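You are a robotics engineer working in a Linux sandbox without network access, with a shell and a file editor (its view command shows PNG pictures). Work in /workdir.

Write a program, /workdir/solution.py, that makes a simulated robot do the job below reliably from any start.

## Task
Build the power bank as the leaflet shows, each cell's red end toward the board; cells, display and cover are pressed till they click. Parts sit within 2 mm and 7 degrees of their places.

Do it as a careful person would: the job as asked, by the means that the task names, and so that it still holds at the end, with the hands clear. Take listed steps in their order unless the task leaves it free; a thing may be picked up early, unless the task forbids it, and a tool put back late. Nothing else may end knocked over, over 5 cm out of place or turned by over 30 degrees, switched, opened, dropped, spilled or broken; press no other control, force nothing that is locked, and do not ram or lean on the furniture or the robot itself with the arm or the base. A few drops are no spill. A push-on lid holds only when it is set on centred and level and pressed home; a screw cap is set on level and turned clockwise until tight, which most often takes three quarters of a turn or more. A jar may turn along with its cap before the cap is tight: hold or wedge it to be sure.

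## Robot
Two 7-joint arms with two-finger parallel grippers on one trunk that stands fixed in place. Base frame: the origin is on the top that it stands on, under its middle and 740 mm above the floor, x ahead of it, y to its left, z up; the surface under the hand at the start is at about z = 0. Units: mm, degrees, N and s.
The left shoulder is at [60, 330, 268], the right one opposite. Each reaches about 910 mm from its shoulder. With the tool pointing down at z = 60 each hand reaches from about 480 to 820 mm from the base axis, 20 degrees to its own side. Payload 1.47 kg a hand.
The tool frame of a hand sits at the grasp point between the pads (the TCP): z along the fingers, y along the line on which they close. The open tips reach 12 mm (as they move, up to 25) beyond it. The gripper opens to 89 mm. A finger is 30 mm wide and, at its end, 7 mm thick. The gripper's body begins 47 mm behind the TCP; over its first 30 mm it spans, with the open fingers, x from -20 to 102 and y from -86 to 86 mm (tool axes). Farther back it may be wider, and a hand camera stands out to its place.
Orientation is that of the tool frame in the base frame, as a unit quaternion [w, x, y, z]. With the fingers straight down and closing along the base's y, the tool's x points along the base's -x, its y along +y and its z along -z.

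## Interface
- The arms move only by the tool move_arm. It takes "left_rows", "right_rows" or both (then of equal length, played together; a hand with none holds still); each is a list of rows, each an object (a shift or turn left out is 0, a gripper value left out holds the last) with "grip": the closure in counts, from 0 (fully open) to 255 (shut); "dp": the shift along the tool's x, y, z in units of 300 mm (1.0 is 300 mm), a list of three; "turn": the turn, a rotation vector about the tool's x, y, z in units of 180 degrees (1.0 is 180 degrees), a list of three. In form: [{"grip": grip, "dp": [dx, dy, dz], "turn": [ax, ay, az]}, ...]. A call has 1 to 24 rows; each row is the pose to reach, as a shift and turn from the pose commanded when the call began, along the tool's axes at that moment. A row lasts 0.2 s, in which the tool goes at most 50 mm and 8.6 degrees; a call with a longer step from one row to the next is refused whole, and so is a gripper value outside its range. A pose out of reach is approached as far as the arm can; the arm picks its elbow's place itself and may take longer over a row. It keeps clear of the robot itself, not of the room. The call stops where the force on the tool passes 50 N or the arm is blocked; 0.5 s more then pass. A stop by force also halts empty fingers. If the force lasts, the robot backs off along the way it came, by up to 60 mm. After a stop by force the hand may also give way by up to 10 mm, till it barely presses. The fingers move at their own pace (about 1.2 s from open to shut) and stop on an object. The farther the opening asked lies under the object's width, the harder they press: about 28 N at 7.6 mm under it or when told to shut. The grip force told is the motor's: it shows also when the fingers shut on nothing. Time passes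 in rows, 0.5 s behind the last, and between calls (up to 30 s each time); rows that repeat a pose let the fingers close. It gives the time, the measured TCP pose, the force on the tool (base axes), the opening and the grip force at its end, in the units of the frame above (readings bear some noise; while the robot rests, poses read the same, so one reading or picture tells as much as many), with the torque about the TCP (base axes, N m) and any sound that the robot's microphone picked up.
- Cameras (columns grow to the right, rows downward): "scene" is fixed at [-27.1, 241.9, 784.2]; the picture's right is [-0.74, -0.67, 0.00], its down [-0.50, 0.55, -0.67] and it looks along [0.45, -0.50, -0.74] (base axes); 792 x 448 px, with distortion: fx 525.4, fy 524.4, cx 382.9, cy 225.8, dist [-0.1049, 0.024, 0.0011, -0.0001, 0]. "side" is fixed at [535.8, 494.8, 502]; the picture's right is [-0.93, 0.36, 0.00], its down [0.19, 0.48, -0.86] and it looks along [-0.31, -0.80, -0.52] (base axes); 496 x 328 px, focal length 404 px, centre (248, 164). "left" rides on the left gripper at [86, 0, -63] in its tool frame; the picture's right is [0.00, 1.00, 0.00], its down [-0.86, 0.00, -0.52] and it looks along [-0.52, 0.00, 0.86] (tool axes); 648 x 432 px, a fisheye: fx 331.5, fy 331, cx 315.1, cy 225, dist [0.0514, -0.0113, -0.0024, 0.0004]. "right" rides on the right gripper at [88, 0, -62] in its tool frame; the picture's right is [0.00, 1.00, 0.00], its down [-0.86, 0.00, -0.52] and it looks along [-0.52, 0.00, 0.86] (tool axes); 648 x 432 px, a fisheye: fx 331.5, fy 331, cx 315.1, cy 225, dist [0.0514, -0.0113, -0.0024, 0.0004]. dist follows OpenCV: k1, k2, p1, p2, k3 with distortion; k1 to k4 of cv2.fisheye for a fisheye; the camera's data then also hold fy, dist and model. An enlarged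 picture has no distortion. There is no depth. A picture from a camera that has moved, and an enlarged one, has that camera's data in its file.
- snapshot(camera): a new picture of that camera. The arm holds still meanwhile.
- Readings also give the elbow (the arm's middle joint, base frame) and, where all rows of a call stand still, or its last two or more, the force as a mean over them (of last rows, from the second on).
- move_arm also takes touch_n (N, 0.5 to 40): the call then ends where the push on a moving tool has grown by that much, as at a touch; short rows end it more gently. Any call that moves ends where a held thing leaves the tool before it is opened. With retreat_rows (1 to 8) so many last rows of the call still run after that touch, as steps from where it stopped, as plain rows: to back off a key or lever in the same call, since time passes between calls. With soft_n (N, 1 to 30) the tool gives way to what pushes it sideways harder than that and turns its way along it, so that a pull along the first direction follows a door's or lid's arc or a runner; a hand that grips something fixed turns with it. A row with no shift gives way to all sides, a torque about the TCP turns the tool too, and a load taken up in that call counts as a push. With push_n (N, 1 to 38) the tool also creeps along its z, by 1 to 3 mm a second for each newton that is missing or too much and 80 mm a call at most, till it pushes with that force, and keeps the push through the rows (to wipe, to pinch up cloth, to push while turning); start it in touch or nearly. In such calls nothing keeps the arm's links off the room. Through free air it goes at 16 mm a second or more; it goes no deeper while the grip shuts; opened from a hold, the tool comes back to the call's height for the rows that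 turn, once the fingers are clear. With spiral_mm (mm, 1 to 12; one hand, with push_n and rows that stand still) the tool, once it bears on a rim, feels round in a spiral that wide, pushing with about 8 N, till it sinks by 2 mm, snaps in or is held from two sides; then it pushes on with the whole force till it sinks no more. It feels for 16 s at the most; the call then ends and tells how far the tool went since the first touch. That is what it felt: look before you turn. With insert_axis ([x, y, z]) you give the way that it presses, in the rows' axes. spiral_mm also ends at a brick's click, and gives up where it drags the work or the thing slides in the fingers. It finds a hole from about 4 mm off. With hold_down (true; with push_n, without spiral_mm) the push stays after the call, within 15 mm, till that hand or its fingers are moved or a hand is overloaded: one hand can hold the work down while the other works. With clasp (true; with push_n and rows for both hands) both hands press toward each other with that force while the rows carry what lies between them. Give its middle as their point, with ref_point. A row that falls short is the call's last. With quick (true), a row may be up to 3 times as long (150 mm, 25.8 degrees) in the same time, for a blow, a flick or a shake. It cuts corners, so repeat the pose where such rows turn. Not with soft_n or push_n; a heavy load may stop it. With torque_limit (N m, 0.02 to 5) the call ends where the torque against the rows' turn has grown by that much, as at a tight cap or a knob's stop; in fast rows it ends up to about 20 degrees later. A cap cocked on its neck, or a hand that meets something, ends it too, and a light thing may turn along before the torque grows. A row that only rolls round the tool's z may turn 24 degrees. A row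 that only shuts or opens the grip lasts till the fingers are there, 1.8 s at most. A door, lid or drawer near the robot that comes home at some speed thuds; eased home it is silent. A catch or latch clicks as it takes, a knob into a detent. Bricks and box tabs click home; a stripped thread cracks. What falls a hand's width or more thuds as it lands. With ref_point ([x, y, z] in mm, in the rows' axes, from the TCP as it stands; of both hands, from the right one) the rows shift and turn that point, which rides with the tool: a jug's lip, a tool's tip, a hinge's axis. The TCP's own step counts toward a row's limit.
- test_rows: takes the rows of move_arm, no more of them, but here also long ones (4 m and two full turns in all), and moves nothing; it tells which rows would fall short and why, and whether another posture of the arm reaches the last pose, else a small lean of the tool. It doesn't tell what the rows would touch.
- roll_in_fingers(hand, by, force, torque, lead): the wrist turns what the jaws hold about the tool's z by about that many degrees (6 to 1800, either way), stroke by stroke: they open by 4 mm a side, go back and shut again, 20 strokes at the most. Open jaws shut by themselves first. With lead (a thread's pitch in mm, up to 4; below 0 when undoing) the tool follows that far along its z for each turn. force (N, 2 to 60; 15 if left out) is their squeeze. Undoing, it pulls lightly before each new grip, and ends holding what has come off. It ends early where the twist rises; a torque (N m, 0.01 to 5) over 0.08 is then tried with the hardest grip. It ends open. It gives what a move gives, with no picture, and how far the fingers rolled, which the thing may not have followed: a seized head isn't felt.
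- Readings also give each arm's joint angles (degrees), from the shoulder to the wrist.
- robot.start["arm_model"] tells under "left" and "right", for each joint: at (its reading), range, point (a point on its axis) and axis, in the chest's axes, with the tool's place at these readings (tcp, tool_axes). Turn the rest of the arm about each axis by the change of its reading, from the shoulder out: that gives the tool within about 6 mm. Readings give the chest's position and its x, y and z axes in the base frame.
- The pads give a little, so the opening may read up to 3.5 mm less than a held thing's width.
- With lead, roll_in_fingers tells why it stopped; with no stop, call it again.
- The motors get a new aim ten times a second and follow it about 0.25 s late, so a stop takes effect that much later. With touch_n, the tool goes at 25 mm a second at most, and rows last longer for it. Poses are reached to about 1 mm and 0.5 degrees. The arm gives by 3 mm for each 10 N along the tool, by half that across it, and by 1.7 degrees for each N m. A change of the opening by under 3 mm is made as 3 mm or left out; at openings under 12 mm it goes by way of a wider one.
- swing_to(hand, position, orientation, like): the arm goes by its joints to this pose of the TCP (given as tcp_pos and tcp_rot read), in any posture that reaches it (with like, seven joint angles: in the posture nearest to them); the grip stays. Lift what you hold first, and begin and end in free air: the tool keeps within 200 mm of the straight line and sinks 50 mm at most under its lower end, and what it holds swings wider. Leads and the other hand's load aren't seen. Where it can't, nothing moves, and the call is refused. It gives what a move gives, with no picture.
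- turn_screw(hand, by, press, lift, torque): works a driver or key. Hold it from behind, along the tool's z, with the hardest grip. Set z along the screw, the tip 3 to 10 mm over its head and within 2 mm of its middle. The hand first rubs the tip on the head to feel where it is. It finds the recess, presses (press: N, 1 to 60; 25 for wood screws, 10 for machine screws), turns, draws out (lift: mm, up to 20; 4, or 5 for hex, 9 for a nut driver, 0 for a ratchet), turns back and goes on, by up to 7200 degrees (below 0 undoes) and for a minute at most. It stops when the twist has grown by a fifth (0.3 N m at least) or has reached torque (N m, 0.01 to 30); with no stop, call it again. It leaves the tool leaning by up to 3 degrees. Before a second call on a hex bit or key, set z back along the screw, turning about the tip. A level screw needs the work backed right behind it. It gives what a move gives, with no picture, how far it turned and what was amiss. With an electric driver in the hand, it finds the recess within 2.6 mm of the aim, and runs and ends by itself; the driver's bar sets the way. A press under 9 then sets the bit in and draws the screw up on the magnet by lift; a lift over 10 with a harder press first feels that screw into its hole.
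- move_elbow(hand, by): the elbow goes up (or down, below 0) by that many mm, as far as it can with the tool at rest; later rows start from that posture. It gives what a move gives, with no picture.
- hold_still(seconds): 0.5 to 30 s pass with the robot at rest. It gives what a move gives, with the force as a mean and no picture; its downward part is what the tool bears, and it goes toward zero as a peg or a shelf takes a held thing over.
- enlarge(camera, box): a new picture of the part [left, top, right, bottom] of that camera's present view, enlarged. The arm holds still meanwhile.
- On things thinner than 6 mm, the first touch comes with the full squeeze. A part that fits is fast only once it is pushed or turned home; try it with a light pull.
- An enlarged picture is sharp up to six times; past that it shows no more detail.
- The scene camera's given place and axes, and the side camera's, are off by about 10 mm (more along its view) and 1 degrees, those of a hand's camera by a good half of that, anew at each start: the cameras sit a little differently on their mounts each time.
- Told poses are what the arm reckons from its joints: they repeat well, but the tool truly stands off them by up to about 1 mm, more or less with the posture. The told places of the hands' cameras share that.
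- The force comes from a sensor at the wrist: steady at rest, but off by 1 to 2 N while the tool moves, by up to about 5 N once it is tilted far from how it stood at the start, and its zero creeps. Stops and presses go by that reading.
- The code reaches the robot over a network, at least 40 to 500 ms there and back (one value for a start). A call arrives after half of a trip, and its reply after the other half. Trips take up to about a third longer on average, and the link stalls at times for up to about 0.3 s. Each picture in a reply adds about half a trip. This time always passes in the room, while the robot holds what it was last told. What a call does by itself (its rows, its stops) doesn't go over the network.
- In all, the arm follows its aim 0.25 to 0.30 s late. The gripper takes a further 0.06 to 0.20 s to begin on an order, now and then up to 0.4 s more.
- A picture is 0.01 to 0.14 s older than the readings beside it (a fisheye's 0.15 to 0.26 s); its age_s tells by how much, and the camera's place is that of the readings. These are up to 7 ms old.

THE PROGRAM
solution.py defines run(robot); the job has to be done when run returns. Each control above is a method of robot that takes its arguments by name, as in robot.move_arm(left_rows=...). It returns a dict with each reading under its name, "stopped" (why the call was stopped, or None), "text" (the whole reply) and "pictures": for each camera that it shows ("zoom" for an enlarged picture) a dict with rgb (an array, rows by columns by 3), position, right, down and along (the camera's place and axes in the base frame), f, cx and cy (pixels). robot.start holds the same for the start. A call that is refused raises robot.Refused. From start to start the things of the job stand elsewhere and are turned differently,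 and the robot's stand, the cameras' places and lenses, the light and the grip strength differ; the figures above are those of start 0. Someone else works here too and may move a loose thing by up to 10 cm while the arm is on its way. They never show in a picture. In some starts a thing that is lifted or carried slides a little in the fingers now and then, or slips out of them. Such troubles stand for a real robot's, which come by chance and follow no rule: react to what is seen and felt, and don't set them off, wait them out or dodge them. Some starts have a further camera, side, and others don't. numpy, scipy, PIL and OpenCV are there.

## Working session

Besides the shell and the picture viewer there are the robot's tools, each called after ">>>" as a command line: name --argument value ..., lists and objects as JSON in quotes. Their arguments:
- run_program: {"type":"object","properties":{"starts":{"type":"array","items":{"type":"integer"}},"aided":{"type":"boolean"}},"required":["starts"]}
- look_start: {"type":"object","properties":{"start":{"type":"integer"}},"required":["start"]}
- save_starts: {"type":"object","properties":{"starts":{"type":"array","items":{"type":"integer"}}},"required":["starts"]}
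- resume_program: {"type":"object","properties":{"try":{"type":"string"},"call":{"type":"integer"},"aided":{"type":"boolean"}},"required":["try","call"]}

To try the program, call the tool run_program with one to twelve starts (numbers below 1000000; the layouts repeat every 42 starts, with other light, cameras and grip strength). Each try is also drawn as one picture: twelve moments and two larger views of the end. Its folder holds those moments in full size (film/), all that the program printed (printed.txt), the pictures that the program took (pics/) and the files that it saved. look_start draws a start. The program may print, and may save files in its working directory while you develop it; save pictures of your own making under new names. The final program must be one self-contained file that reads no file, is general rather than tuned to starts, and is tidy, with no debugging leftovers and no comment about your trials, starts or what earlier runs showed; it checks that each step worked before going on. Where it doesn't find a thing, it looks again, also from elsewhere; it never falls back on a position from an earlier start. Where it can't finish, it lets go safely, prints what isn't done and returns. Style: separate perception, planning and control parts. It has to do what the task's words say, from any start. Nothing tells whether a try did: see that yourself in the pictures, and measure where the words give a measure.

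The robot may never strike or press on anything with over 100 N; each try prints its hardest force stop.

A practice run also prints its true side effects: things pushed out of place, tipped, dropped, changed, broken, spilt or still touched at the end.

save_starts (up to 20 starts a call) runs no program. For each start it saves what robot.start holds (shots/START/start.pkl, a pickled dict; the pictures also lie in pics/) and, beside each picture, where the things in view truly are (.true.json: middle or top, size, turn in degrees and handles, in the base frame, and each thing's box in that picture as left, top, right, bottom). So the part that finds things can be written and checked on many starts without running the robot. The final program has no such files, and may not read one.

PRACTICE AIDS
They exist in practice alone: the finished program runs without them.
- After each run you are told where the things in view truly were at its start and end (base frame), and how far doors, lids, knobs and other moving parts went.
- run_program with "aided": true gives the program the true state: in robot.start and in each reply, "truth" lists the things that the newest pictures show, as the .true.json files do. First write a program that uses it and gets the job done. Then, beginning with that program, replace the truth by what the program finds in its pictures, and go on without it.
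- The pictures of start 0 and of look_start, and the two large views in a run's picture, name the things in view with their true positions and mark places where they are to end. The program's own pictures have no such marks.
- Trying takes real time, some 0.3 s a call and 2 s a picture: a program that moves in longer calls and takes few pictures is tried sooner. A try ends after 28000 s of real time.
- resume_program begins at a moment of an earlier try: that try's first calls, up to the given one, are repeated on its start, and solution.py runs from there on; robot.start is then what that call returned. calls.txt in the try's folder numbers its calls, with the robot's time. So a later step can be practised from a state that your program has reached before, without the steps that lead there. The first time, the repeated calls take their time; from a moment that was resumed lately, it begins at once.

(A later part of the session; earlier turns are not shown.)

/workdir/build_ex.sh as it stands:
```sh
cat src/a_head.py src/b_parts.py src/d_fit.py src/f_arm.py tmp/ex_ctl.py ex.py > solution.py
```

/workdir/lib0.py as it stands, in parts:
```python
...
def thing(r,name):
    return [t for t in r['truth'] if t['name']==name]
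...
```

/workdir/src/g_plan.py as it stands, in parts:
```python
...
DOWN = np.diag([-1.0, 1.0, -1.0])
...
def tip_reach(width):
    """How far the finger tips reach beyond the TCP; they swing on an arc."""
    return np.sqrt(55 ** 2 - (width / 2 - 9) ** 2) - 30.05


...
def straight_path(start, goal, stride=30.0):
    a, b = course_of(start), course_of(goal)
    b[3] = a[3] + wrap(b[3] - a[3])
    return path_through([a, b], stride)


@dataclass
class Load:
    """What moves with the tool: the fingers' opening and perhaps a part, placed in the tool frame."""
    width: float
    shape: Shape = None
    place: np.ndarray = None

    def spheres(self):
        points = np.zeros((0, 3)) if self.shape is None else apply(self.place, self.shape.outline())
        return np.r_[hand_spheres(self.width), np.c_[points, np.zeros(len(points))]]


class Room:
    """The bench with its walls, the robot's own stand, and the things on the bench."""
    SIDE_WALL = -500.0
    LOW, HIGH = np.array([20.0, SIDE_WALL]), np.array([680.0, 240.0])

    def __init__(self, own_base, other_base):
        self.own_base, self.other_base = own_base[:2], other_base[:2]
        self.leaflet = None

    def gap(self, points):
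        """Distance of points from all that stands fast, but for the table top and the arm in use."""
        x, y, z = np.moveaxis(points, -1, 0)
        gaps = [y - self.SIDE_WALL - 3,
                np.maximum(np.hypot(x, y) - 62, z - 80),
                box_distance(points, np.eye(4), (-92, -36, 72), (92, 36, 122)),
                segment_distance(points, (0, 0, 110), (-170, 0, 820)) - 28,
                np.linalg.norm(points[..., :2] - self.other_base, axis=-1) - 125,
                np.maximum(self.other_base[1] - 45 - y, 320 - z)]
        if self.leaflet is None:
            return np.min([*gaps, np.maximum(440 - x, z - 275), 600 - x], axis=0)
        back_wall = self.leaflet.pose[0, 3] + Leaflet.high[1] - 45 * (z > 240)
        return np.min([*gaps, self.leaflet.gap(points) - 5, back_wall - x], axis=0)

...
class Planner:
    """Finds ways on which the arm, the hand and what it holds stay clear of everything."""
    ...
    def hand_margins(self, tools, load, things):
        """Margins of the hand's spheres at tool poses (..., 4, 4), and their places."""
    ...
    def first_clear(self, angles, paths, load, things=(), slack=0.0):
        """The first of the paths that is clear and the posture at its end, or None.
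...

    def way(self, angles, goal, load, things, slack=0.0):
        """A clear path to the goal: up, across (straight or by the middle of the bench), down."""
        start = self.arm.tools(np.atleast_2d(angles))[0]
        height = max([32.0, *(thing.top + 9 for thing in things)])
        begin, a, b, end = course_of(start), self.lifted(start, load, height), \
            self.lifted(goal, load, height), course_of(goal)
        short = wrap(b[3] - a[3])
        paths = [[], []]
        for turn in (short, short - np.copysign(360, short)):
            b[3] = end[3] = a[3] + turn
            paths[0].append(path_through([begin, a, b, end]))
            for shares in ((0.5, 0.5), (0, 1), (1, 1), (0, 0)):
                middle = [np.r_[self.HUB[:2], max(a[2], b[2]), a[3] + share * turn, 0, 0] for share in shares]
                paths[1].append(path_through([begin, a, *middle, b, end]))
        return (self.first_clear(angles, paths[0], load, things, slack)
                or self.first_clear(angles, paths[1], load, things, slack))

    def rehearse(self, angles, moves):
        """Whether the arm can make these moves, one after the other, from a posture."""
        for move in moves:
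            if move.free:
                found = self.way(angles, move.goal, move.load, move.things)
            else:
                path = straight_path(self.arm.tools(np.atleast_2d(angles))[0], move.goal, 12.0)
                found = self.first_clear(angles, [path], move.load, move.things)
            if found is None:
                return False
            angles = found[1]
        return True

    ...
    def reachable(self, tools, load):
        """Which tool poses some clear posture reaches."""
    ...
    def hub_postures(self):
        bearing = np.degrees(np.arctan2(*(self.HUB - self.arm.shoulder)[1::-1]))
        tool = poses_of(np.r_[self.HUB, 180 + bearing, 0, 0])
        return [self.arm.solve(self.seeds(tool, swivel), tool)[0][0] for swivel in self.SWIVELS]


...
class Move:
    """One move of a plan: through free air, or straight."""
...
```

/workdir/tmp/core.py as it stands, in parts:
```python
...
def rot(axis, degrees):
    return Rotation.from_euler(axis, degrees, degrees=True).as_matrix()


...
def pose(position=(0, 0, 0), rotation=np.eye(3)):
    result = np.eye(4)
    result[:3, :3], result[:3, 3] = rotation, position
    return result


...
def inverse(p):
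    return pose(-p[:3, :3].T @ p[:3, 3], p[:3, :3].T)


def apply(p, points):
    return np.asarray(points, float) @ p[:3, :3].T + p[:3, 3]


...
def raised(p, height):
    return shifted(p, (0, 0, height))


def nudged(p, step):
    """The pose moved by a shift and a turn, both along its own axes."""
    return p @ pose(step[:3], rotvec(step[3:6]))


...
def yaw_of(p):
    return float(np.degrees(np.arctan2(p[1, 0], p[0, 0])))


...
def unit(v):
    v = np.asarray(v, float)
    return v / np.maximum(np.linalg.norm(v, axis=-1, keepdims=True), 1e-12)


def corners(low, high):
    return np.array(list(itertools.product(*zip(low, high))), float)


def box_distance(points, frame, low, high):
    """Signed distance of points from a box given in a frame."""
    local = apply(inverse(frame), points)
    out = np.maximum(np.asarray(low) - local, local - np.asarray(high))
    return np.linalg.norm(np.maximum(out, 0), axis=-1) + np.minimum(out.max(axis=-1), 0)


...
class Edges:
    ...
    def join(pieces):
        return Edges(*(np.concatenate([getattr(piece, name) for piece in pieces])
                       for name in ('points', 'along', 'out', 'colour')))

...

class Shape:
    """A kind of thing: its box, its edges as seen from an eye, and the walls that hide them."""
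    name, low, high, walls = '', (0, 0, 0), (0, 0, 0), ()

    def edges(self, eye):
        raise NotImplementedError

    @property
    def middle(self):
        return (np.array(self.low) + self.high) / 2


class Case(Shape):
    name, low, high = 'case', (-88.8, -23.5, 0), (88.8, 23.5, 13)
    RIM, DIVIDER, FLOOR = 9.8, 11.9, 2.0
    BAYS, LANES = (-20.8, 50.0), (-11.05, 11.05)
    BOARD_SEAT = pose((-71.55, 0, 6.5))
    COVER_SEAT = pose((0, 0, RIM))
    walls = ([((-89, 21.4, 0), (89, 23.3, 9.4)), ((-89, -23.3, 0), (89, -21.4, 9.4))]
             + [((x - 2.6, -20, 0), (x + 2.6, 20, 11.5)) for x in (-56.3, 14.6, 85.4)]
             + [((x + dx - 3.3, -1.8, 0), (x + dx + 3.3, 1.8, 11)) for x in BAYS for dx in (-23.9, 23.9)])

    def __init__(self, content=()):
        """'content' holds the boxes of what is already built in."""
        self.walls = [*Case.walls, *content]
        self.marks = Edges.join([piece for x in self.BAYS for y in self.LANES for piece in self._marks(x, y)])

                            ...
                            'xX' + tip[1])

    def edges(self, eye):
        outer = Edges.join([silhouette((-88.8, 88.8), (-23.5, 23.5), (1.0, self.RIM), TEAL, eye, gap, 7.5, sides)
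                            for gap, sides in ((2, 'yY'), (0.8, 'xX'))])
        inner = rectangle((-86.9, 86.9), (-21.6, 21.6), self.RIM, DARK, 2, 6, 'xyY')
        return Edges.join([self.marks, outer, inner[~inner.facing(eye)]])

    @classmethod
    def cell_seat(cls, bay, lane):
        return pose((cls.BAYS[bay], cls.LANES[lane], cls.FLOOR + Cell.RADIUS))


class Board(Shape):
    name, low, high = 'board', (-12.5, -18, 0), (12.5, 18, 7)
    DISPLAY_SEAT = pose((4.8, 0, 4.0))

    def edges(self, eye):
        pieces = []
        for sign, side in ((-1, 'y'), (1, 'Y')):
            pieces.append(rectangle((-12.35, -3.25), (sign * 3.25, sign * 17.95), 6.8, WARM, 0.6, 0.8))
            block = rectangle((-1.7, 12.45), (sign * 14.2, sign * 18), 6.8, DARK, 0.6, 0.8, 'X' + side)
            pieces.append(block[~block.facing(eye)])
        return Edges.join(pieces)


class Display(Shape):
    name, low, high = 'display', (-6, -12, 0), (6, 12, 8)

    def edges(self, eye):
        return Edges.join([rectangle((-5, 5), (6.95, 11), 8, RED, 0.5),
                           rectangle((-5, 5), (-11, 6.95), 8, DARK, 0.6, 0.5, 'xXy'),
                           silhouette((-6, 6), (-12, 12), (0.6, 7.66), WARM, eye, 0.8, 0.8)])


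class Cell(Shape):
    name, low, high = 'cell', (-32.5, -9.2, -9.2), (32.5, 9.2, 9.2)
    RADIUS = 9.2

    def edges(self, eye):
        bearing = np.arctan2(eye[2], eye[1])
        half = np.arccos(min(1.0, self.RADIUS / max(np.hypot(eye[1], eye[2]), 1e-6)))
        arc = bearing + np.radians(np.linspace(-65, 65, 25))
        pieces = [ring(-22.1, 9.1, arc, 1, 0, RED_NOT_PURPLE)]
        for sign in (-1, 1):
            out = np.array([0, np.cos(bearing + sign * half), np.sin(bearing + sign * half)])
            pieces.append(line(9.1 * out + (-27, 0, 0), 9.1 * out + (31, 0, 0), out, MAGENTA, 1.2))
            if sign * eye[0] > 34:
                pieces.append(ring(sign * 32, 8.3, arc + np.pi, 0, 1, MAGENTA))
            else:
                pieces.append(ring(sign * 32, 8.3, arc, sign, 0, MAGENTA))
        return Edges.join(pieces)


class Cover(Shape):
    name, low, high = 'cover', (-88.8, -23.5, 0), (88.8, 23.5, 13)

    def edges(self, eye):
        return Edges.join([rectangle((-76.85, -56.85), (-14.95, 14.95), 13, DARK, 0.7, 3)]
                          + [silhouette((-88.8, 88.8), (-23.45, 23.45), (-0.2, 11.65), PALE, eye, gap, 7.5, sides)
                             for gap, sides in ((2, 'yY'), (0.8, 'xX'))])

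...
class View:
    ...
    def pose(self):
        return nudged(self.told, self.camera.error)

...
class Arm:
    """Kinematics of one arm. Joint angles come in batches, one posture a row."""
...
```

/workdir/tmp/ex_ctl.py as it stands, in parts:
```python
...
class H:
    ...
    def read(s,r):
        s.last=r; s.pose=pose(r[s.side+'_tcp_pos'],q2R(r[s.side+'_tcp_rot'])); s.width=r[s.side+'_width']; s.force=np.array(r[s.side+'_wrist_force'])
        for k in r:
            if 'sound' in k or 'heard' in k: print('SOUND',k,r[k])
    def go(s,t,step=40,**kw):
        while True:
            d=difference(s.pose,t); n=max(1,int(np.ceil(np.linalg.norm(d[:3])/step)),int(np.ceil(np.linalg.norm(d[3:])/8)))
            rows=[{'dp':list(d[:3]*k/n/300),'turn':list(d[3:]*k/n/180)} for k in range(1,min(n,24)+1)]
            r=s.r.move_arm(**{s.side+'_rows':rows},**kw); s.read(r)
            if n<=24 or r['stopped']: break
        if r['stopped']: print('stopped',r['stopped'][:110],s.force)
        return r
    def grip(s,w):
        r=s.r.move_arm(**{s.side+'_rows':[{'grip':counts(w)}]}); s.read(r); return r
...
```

```bash
cd /workdir; python3 - <<'E'
s=open('src/b_parts.py').read()
s=s.replace('''class Shape:
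    """A kind of thing: its box, its edges as seen from an eye, and the walls that hide them."""
    name, low, high, walls = '', (0, 0, 0), (0, 0, 0), ()

    def edges(self, eye):
        raise NotImplementedError

    @property
    def middle(self):
        return (np.array(self.low) + self.high) / 2
''','''@dataclass
class Hold:
    """A way to take a part: across its y (turn 0) or its x (turn 90), the finger tips down to a level."""
    turn: float
    width: float
    levels: tuple
    offsets: tuple
    rolls: tuple = (0,)
    cost: float = 0.0


class Shape:
    """A kind of thing: its box, its edges as seen from an eye, and the walls that hide them."""
    name, low, high, walls, holds = '', (0, 0, 0), (0, 0, 0), (), ()
    rolls = (0,)    # turns about its x that make no difference to it
    proud = 0.0     # how far over its seat it rests before the click
    drop = 1.5      # how far over that it may be let go

    def edges(self, eye):
        raise NotImplementedError

    def gap(self, points):
        return box_distance(points, np.eye(4), self.low, self.high)

    def outline(self):
        return corners(self.low, self.high)

    @property
    def middle(self):
        return (np.array(self.low) + self.high) / 2
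''')
s=s.replace('''    BOARD_SEAT = pose((-71.55, 0, 6.5))
''','''    BOARD_SEAT = pose((-71.55, 0, 7.0))
''').replace('''    def __init__(self, content=()):
''','''    holds = (Hold(0, 47, (2.5,), (0, 15, -15, 30, -30)),)

    def __init__(self, content=()):
''').replace('''    @classmethod
    def cell_seat''','''    def gap(self, points):
        solids = [((-88.8, -23.5, 0), (88.8, 23.5, self.RIM)), ((-88.8, -4, 0), (-86, 4, 13)),
                  ((9, -23.5, 0), (20, 23.5, 13)), ((82.8, -23.5, 0), (88.8, 23.5, 13)),
                  ((-58.4, -21, 0), (-53.7, 21, self.DIVIDER))]
        return np.min([box_distance(points, np.eye(4), *solid) for solid in solids], axis=0)

    @classmethod
    def cell_seat''')
s=s.replace('''    DISPLAY_SEAT = pose((4.8, 0, 4.0))
''','''    DISPLAY_SEAT = pose((4.8, 0, 4.9))
    holds, drop = (Hold(0, 36, (2.6,), (-4, 0)),), 3.0
''').replace('''(-6, -12, 0), (6, 12, 8)
''','''(-6, -12, 0), (6, 12, 8)
    holds, proud = (Hold(0, 24, (3.0,), (0,)), Hold(90, 12, (3.0,), (0,), cost=10)), 1.2
''').replace('''    RADIUS = 9.2
''','''    RADIUS = 9.2
    holds = (Hold(0, 18.4, (-4.5, -3.0), (0, 8, -8, 16, -16), (0, 8, -8, 15, -15)),
             Hold(90, 65, (-4.5,), (0, 5, -5, 9, -9), cost=18))
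    rolls, proud, drop = (0, 8, -8, 15, -15), 6.0, 8.0

    def gap(self, points):
        return np.maximum(np.abs(points[..., 0]) - 32.5, np.hypot(points[..., 1], points[..., 2]) - self.RADIUS)
''').replace('''    name, low, high = 'cover', (-88.8, -23.5, 0), (88.8, 23.5, 13)
''','''    name, low, high = 'cover', (-88.8, -23.5, 0), (88.8, 23.5, 13)
    holds, proud = (Hold(0, 47, (3.5,), (0, 15, -15, 30, -30)),), 1.3
''')
s+='''

class Leaflet(Shape):
    """It leans on a stand; its x runs along its foot, its y away from the reader."""
    name, low, high = 'leaflet', (-210, -96.5, 0), (210, 96.5, 265)
    FOOT, UP, OUT = np.array([0, -96.5, 0]), unit((0, 193, 265)), unit((0, -265, 193))

    def gap(self, points):
        return np.maximum(super().gap(points), (points - self.FOOT) @ self.OUT)


@dataclass(eq=False)
class Thing:
    shape: Shape
    pose: np.ndarray

    def gap(self, points):
        return self.shape.gap(apply(inverse(self.pose), points))

    def outline(self):
        return apply(self.pose, self.shape.outline())

    @property
    def middle(self):
        return apply(self.pose, self.shape.middle)

    @property
    def top(self):
        return float(self.outline()[:, 2].max())
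'''
open('src/b_parts.py','w').write(s)

s=open('src/g_plan.py').read()
s=s.replace('''    def way(self, angles, goal, load, things, slack=0.0):
        """A clear path to the goal: up, across (straight or by the middle of the bench), down."""
        start = self.arm.tools(np.atleast_2d(angles))[0]
''','''    def way(self, angles, start, goal, load, things, slack=0.0):
        """A clear path to the goal: up, across (straight or by the middle of the bench), down."""
''').replace('''    def rehearse(self, angles, moves):''','''    def rehearse(self, angles, start, moves):''').replace('''self.way(angles, move.goal''','''self.way(angles, start, move.goal''').replace('''                path = straight_path(self.arm.tools(np.atleast_2d(angles))[0], move.goal, 12.0)
                found = self.first_clear(angles, [path], move.load, move.things)''','''                found = self.first_clear(angles, [straight_path(start, move.goal, 12.0)], move.load, move.things)''').replace('''            angles = found[1]
''','''            angles, start = found[1], move.goal
''')
open('src/g_plan.py','w').write(s)
E
cat > src/h_grips.py <<'E'


@dataclass
class Grip:
    """A tool pose that takes a part, and where the part then is in the tool frame."""
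    hold: Hold
    tool: np.ndarray
    place: np.ndarray
    opening: float
    cost: float

    @property
    def hover(self):
        return nudged(self.tool, (0, 0, -60, 0, 0, 0))


def all_grips(thing):
    """Every grip of a thing, the plainest first."""
    grips = []
    for hold in thing.shape.holds:
        back = pose((0, 0, -tip_reach(hold.width)))
        for pitch, flip in itertools.product((0, 10, -10, 20, -20, 30, -30), (0, 180)):
            lean, across = rot('y', pitch), rot('z', hold.turn)
            rotation = across @ lean @ rot('z', flip) @ DOWN
            # A leaning finger holds with its lower corner, which therefore comes near the middle.
            corner = 15 * np.sign(pitch) * (max(0.3, 1 - abs(pitch) / 30) * np.eye(3)[0] - lean[:, 0])
            sink = 0.07 * abs(pitch) * (thing.shape.low[2] < 0)
            for roll in hold.rolls:
                part = thing.pose @ pose(rotation=rot('x', roll))
                for (rank, level), offset in itertools.product(enumerate(hold.levels), hold.offsets):
                    tool = pose(across @ (corner + (offset, 0, level - sink)), rotation) @ back
                    cost = hold.cost + 0.4 * abs(offset - hold.offsets[0]) + 0.6 * abs(pitch) + abs(roll) + 5 * rank
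                    grips += [Grip(hold, part @ tool, inverse(tool), hold.width + 2 * play, cost + extra)
                              for play, extra in ((5.5, 0), (2.7, 7))]
    return sorted(grips, key=lambda grip: grip.cost)


def clear_grips(planner, thing, others):
    """The grips for which the hand has room and which the arm reaches."""
    grips, result = all_grips(thing), []
    for opening in {grip.opening for grip in grips}:
        group, load = [grip for grip in grips if grip.opening == opening], Load(opening)
        margins = planner.hand_margins(np.array([grip.tool for grip in group]), load, others)[0]
        group = list(itertools.compress(group, margins.min(axis=1) >= 0))
        if group:
            result += itertools.compress(group, planner.reachable(np.array([grip.tool for grip in group]), load))
    return sorted(result, key=lambda grip: grip.cost)


def release_width(width):
    return width + 4.5


def releases(planner, load, seat, things):
    """Tool poses from which the held part can be let go onto its seat, each with the fall that is left."""
    shape, found = load.shape, []
    falls = np.arange(0, shape.drop + 0.1, 0.5)
    for roll in shape.rolls:
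        tools = np.array([seat @ pose((0, 0, shape.proud + fall), rot('x', roll)) @ inverse(load.place)
                          for fall in falls])
        clear = planner.hand_margins(tools, Load(release_width(load.width)), things)[0].min(axis=1) >= 0
        if clear.any():
            found.append((falls[clear][0] + 0.17 * abs(roll), tools[clear][0], falls[clear][0]))
    return [entry[1:] for entry in sorted(found, key=lambda entry: entry[0])]


def transfer_moves(thing, grip, release, others):
    """The moves that take a thing by a grip and bring it to where it is let go."""
    empty, held = Load(grip.opening), Load(grip.hold.width, thing.shape, grip.place)
    return [Move(grip.hover, empty, (thing, *others), free=True), Move(grip.tool, empty, others),
            Move(raised(release, 40), held, others, free=True), Move(release, held, others)]


def press_poses(point, heading):
    """Tool poses that put the shut finger tips on a point given as a pose, the least turned first."""
    return [point @ pose(rotation=rot('z', heading - yaw_of(point) + turn) @ DOWN) @ pose((0, 0, -tip_reach(0)))
            for turn in (0, 30, -30, 60, -60, 90, -90, 135, -135, 180)]
E
cat > tmp/plantest.py <<'E'
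import sys,time; sys.path.insert(0,'.'); sys.path.insert(0,'tmp')
from core import *
from truth import things as tth, start
def tp(t):
    c=np.array(t['centre']); 
    if 'cell' not in t['name']: c[2]=t['foot_top_z'][0]
    else: c[2]=max(c[2],9.2)
    return pose(c,rot('z',t['yaw']))
SH={'purple cell':Cell(),'power bank case':Case(),'power bank cover':Cover(),'charger board':Board(),'charge display':Display(),'power bank leaflet':Leaflet()}
def setup(s):
    d=start(s); arm=Arm(d,'right'); room=Room(arm.shoulder,Arm(d,'left').shoulder); T={}
    for t in tth(s):
        if t['name'] in SH:
            p=tp(t)
            if t['name'] in('power bank case','power bank cover'): p[2,3]=t['centre'][2]-6.8
            T.setdefault(SH[t['name']].name,[]).append(Thing(SH[t['name']],p))
    room.leaflet=T['leaflet'][0]
    return d,Planner(arm,room),T
if __name__=='__main__':
  for s in map(int,sys.argv[1:]):
    d,P,T=setup(s); case=T['case'][0]
    seats=[(T['board'][0],Case.BOARD_SEAT),(T['display'][0],Case.BOARD_SEAT@Board.DISPLAY_SEAT)]+[(c,Case.cell_seat(i//2,i%2)) for i,c in enumerate(T['cell'])]+[(T['cover'][0],Case.COVER_SEAT)]
    allt=[case]+[t for t,_ in seats]; out=[]; t0=time.time()
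    for th,seat in seats:
        others=tuple(t for t in allt if t is not th); G=clear_grips(P,th,others); res=None; n=0
        for hi,q in enumerate(P.hub_postures()):
            cur=P.arm.tools(q[None])[0]; n=0
            for g in G:
                R=releases(P,Load(g.hold.width,th.shape,g.place),case.pose@seat,others)
                if not R or not P.reachable(R[0][0][None],Load(g.hold.width))[0]: continue
                n+=1
                if P.rehearse(q,cur,transfer_moves(th,g,R[0][0],others)): res=(hi,g.cost,R[0][1],n); break
                if n>15: break
            if res: break
        out.append('%s:%s'%(th.shape.name[:3],('h%d c%.0f f%.1f n%d'%res) if res else 'NONE(%d,%d)%s'%(len(G),n,np.round(th.pose[:2,3]))))
        th.pose=case.pose@seat
    print(s,'%.0fs'%(time.time()-t0),' | '.join(out),flush=True)
E
cat > mkcore.sh <<'E'
cat src/a_head.py src/b_parts.py src/d_fit.py $(ls src/e_*.py 2>/dev/null) src/f_arm.py src/g_plan.py src/h_grips.py > tmp/core.py
E
sh mkcore.sh; export OMP_NUM_THREADS=1; (python3 tmp/plantest.py $(seq 0 15) > tmp/p1.txt 2>&1 &  python3 tmp/plantest.py $(seq 16 31) > tmp/p2.txt 2>&1; wait); cat tmp/p1.txt tmp/p2.txt
```

```text
0 8s boa:h0 c14 f1.0 n4 | dis:h0 c12 f0.0 n1 | cel:NONE(20,16)[ 475. -428.] | cel:h0 c24 f5.5 n11 | cel:h2 c27 f0.0 n3 | cel:h0 c0 f3.5 n1 | cov:h0 c0 f0.0 n1
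1 5s boa:h0 c6 f1.0 n5 | dis:h0 c6 f0.0 n3 | cel:NONE(14,12)[ 187. -334.] | cel:h0 c0 f3.5 n2 | cel:h0 c0 f0.0 n1 | cel:h0 c0 f3.5 n2 | cov:h0 c0 f0.0 n1
2 3s boa:h0 c0 f1.0 n1 | dis:h0 c0 f0.0 n1 | cel:h0 c0 f0.0 n1 | cel:h0 c3 f3.5 n1 | cel:h0 c12 f0.0 n1 | cel:h0 c18 f5.5 n2 | cov:h0 c0 f0.0 n1
3 3s boa:h0 c0 f1.0 n1 | dis:h0 c10 f0.0 n5 | cel:h0 c0 f0.0 n1 | cel:h0 c0 f3.5 n1 | cel:h0 c6 f0.0 n7 | cel:h0 c0 f3.5 n2 | cov:h0 c12 f0.0 n1
4 2s boa:h0 c0 f1.0 n1 | dis:h0 c6 f0.0 n3 | cel:h0 c0 f0.0 n1 | cel:h0 c0 f3.5 n1 | cel:h0 c6 f0.0 n1 | cel:h0 c5 f1.5 n1 | cov:h0 c0 f0.0 n1
5 4s boa:h0 c6 f1.0 n5 | dis:h0 c6 f0.0 n3 | cel:h0 c0 f0.0 n1 | cel:NONE(0,0)[ 149. -394.] | cel:h2 c27 f0.0 n5 | cel:h0 c0 f3.5 n2 | cov:h0 c6 f0.0 n1
6 14s boa:h0 c6 f1.0 n2 | dis:h0 c6 f0.0 n1 | cel:NONE(144,8)[ 234. -251.] | cel:h2 c20 f4.0 n7 | cel:h0 c0 f0.0 n1 | cel:h0 c0 f3.5 n2 | cov:h0 c0 f0.0 n1
7 3s boa:h0 c0 f1.0 n2 | dis:h0 c10 f0.0 n5 | cel:h0 c12 f0.0 n1 | cel:h0 c24 f5.5 n1 | cel:h0 c0 f0.0 n1 | cel:h0 c0 f3.5 n2 | cov:h0 c0 f0.0 n1
8 6s boa:h0 c12 f1.0 n1 | dis:h0 c12 f0.0 n1 | cel:h0 c3 f0.0 n3 | cel:h0 c32 f2.5 n4 | cel:h2 c33 f0.0 n8 | cel:h0 c3 f3.5 n5 | cov:h0 c0 f0.0 n1
9 6s boa:h0 c0 f1.0 n1 | dis:h0 c6 f0.0 n3 | cel:h0 c9 f0.0 n13 | cel:h0 c9 f4.0 n3 | cel:NONE(10,10)[  71. -202.] | cel:h0 c17 f4.0 n1 | cov:h0 c6 f0.0 n10
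10 17s boa:h0 c0 f1.0 n1 | dis:h0 c0 f0.0 n1 | cel:h2 c14 f0.0 n1 | cel:h0 c12 f4.5 n5 | cel:h0 c0 f0.0 n2 | cel:NONE(260,16)[ 364. -422.] | cov:h0 c12 f0.0 n5
11 5s boa:h0 c0 f1.0 n1 | dis:h0 c0 f0.0 n1 | cel:h0 c6 f0.0 n3 | cel:h2 c6 f4.0 n2 | cel:h0 c0 f0.0 n1 | cel:h0 c12 f4.5 n1 | cov:h0 c0 f0.0 n2
12 5s boa:h0 c0 f1.0 n1 | dis:h0 c6 f0.0 n4 | cel:h2 c30 f0.0 n5 | cel:h0 c6 f4.0 n1 | cel:h1 c17 f0.0 n1 | cel:h0 c18 f5.5 n5 | cov:h0 c0 f0.0 n2
13 5s boa:h0 c0 f1.0 n1 | dis:h0 c0 f0.0 n2 | cel:NONE(4,4)[ 535. -292.] | cel:h0 c0 f3.5 n1 | cel:h0 c0 f0.0 n2 | cel:NONE(22,16)[ 402. -452.] | cov:h0 c0 f0.0 n1
14 5s boa:h0 c6 f1.0 n1 | dis:h0 c6 f0.0 n1 | cel:h0 c0 f0.0 n1 | cel:h0 c3 f3.5 n4 | cel:NONE(26,0)[ 184. -316.] | cel:h0 c8 f3.5 n7 | cov:h0 c0 f0.0 n1
15 2s boa:h0 c0 f1.0 n1 | dis:h0 c6 f0.0 n3 | cel:h0 c12 f0.0 n1 | cel:h0 c0 f3.5 n1 | cel:h0 c0 f0.0 n1 | cel:h0 c18 f5.5 n2 | cov:h0 c0 f0.0 n1
16 6s boa:NONE(48,8)[263.  80.] | dis:NONE(56,4)[337.  76.] | cel:h0 c23 f0.0 n7 | cel:NONE(10,2)[ 264. -452.] | cel:h0 c17 f0.0 n10 | cel:h0 c8 f3.5 n1 | cov:h0 c12 f0.0 n11
17 6s boa:h0 c0 f1.0 n1 | dis:h0 c0 f0.0 n1 | cel:h0 c0 f0.0 n1 | cel:NONE(64,16)[ 197. -276.] | cel:h0 c25 f0.0 n13 | cel:NONE(0,0)[ 557. -402.] | cov:h0 c0 f0.0 n1
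18 5s boa:h0 c0 f1.0 n1 | dis:h0 c6 f0.0 n3 | cel:h0 c0 f0.0 n1 | cel:NONE(32,16)[ 311. -447.] | cel:h0 c6 f0.0 n5 | cel:h0 c0 f3.5 n1 | cov:h0 c0 f0.0 n1
19 6s boa:h0 c0 f1.0 n1 | dis:h0 c6 f0.0 n3 | cel:h0 c0 f0.0 n2 | cel:h0 c20 f4.0 n12 | cel:h0 c26 f0.0 n6 | cel:h2 c13 f4.0 n1 | cov:h0 c6 f0.0 n5
20 6s boa:h0 c0 f1.0 n1 | dis:h0 c0 f0.0 n1 | cel:h0 c6 f0.0 n2 | cel:h0 c18 f5.5 n1 | cel:h2 c6 f0.0 n9 | cel:h0 c6 f4.0 n4 | cov:h0 c0 f0.0 n1
21 7s boa:h0 c0 f1.0 n1 | dis:h0 c0 f0.0 n1 | cel:h2 c8 f0.0 n1 | cel:h1 c18 f5.5 n1 | cel:h0 c12 f0.0 n2 | cel:h0 c18 f5.5 n1 | cov:h0 c6 f0.0 n1
22 6s boa:h0 c0 f1.0 n1 | dis:h0 c0 f0.0 n1 | cel:h0 c6 f0.0 n1 | cel:NONE(20,16)[ 209. -361.] | cel:h0 c8 f0.0 n2 | cel:h0 c15 f4.5 n5 | cov:h0 c0 f0.0 n1
23 3s boa:h0 c0 f1.0 n1 | dis:h0 c0 f0.0 n1 | cel:h0 c6 f0.0 n8 | cel:h0 c6 f4.0 n1 | cel:h0 c3 f0.0 n4 | cel:h0 c6 f4.0 n9 | cov:h0 c0 f0.0 n1
24 3s boa:h0 c0 f1.0 n1 | dis:h0 c0 f0.0 n1 | cel:h0 c6 f0.0 n9 | cel:h0 c18 f5.5 n1 | cel:h0 c3 f0.0 n1 | cel:h0 c14 f4.0 n8 | cov:h0 c0 f0.0 n1
25 4s boa:h0 c0 f1.0 n1 | dis:h0 c0 f0.0 n1 | cel:NONE(12,12)[ 443. -436.] | cel:h0 c28 f3.0 n14 | cel:h0 c6 f0.0 n1 | cel:h0 c15 f4.5 n1 | cov:h0 c0 f0.0 n1
26 2s boa:h0 c0 f1.0 n1 | dis:h0 c6 f0.0 n3 | cel:h0 c6 f0.0 n1 | cel:NONE(0,0)[ 371. -484.] | cel:h0 c18 f0.0 n2 | cel:h0 c5 f1.5 n5 | cov:h0 c0 f0.0 n2
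27 3s boa:h0 c0 f1.0 n1 | dis:h0 c0 f0.0 n1 | cel:h0 c0 f0.0 n2 | cel:h1 c18 f5.5 n1 | cel:h0 c0 f0.0 n1 | cel:h0 c6 f4.0 n2 | cov:h0 c0 f0.0 n1
28 7s boa:h0 c0 f1.0 n1 | dis:h0 c6 f0.0 n3 | cel:h2 c31 f0.0 n2 | cel:h1 c0 f3.5 n1 | cel:h2 c0 f0.0 n1 | cel:h0 c17 f4.0 n4 | cov:h0 c0 f0.0 n1
29 13s boa:h1 c12 f1.0 n3 | dis:h0 c10 f0.0 n5 | cel:h0 c9 f3.5 n2 | cel:h0 c12 f4.5 n1 | cel:NONE(178,16)[ 346. -428.] | cel:h1 c11 f3.5 n1 | cov:h0 c6 f0.0 n2
30 3s boa:h0 c0 f1.0 n1 | dis:h0 c6 f0.0 n3 | cel:h0 c0 f0.0 n2 | cel:h0 c6 f4.0 n9 | cel:h0 c6 f0.0 n1 | cel:h0 c37 f4.0 n6 | cov:h0 c0 f0.0 n1
31 7s boa:h0 c0 f1.0 n1 | dis:h0 c0 f0.0 n1 | cel:h0 c0 f0.0 n1 | cel:NONE(38,0)[ 175. -293.] | cel:h0 c20 f0.5 n16 | cel:h0 c18 f5.5 n1 | cov:NONE(0,0)[ 364. -437.]
```

```bash
cd /workdir && ls -la . src tmp runs | head -120 && wc -l src/*.py
```

```text
.:
total 92
drwxr-xr-x  8 agent agent  4096 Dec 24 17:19 .
drwxr-xr-x 22 root  root   4096 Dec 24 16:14 ..
-rw-r--r--  1 agent agent    93 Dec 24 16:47 build_ex.sh
-rw-r--r--  1 agent agent  1193 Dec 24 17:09 ex.py
-rw-r--r--  1 agent agent  2439 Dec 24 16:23 lib0.py
-rw-r--r--  1 agent agent   131 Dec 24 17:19 mkcore.sh
-rw-r--r--  1 agent agent   617 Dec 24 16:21 mont.py
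drwxr-xr-x  2 agent agent  4096 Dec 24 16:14 pics
drwxr-xr-x 17 agent agent  4096 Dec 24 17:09 runs
drwxr-xr-x 34 agent agent  4096 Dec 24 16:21 shots
-rw-r--r--  1 agent agent   577 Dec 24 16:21 show.py
-rw-r--r--  1 agent agent 28828 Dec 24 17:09 solution.py
drwxr-xr-x  2 agent agent  4096 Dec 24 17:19 src
drwxr-xr-x  3 agent agent  4096 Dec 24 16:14 start0
drwxr-xr-x  2 agent agent  4096 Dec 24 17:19 tmp
-rw-r--r--  1 agent agent   297 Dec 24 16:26 truth.py

runs:
total 68
drwxr-xr-x 17 agent agent 4096 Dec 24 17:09 .
drwxr-xr-x  8 agent agent 4096 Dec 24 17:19 ..
drwxr-xr-x  4 agent agent 4096 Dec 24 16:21 003_start0
drwxr-xr-x  4 agent agent 4096 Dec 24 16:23 004_start1
drwxr-xr-x  4 agent agent 4096 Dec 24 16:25 005_start1
drwxr-xr-x  4 agent agent 4096 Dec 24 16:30 006_start23
drwxr-xr-x  4 agent agent 4096 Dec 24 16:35 007_start13
drwxr-xr-x  4 agent agent 4096 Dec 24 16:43 008_start23
drwxr-xr-x  4 agent agent 4096 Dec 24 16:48 009_start23
drwxr-xr-x  4 agent agent 4096 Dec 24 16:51 010_start23
drwxr-xr-x  4 agent agent 4096 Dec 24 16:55 011_start23
drwxr-xr-x  4 agent agent 4096 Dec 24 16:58 012_start23
drwxr-xr-x  4 agent agent 4096 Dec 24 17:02 013_start23
drwxr-xr-x  4 agent agent 4096 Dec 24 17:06 014_start23
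drwxr-xr-x  4 agent agent 4096 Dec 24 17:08 015_start23
drwxr-xr-x  4 agent agent 4096 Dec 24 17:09 016_start23
drwxr-xr-x  4 agent agent 4096 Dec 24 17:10 017_start23

src:
total 56
drwxr-xr-x 2 agent agent  4096 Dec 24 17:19 .
drwxr-xr-x 8 agent agent  4096 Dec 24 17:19 ..
-rw-r--r-- 1 agent agent  3264 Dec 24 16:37 a_head.py
-rw-r--r-- 1 agent agent  9496 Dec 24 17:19 b_parts.py
-rw-r--r-- 1 agent agent 10397 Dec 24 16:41 d_fit.py
-rw-r--r-- 1 agent agent  3368 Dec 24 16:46 f_arm.py
-rw-r--r-- 1 agent agent 11480 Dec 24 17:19 g_plan.py
-rw-r--r-- 1 agent agent  3763 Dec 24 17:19 h_grips.py

tmp:
total 8000
drwxr-xr-x 2 agent agent    4096 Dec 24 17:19 .
drwxr-xr-x 8 agent agent    4096 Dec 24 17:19 ..
-rw-r--r-- 1 agent agent 1493151 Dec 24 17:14 a.png
-rw-r--r-- 1 agent agent 2135963 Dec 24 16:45 b.png
-rw-r--r-- 1 agent agent 4429533 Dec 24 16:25 c.png
-rw-r--r-- 1 agent agent    1596 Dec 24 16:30 cal0.py
-rw-r--r-- 1 agent agent     184 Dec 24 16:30 cal23.npy
-rw-r--r-- 1 agent agent   41768 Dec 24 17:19 core.py
-rw-r--r-- 1 agent agent    3505 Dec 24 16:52 ex_ctl.py
-rw-r--r-- 1 agent agent     151 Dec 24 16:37 geo_common.py
-rw-r--r-- 1 agent agent    5339 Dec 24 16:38 geofit.py
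-rw-r--r-- 1 agent agent    2931 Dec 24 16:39 geofit2.py
-rw-r--r-- 1 agent agent    1268 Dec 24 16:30 kin0.py
-rw-r--r-- 1 agent agent    7118 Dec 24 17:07 m.py
-rw-r--r-- 1 agent agent     823 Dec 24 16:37 o2.py
-rw-r--r-- 1 agent agent    1265 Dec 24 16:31 ortho.py
-rw-r--r-- 1 agent agent    1421 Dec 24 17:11 ov.py
-rw-r--r-- 1 agent agent    1227 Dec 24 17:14 ov2.py
-rw-r--r-- 1 agent agent    2421 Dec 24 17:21 p1.txt
-rw-r--r-- 1 agent agent    2457 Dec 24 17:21 p2.txt
-rw-r--r-- 1 agent agent    2048 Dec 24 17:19 plantest.py
-rw-r--r-- 1 agent agent     899 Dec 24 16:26 top.py
  116 src/a_head.py
  232 src/b_parts.py
  209 src/d_fit.py
   64 src/f_arm.py
  234 src/g_plan.py
   77 src/h_grips.py
  932 total
```

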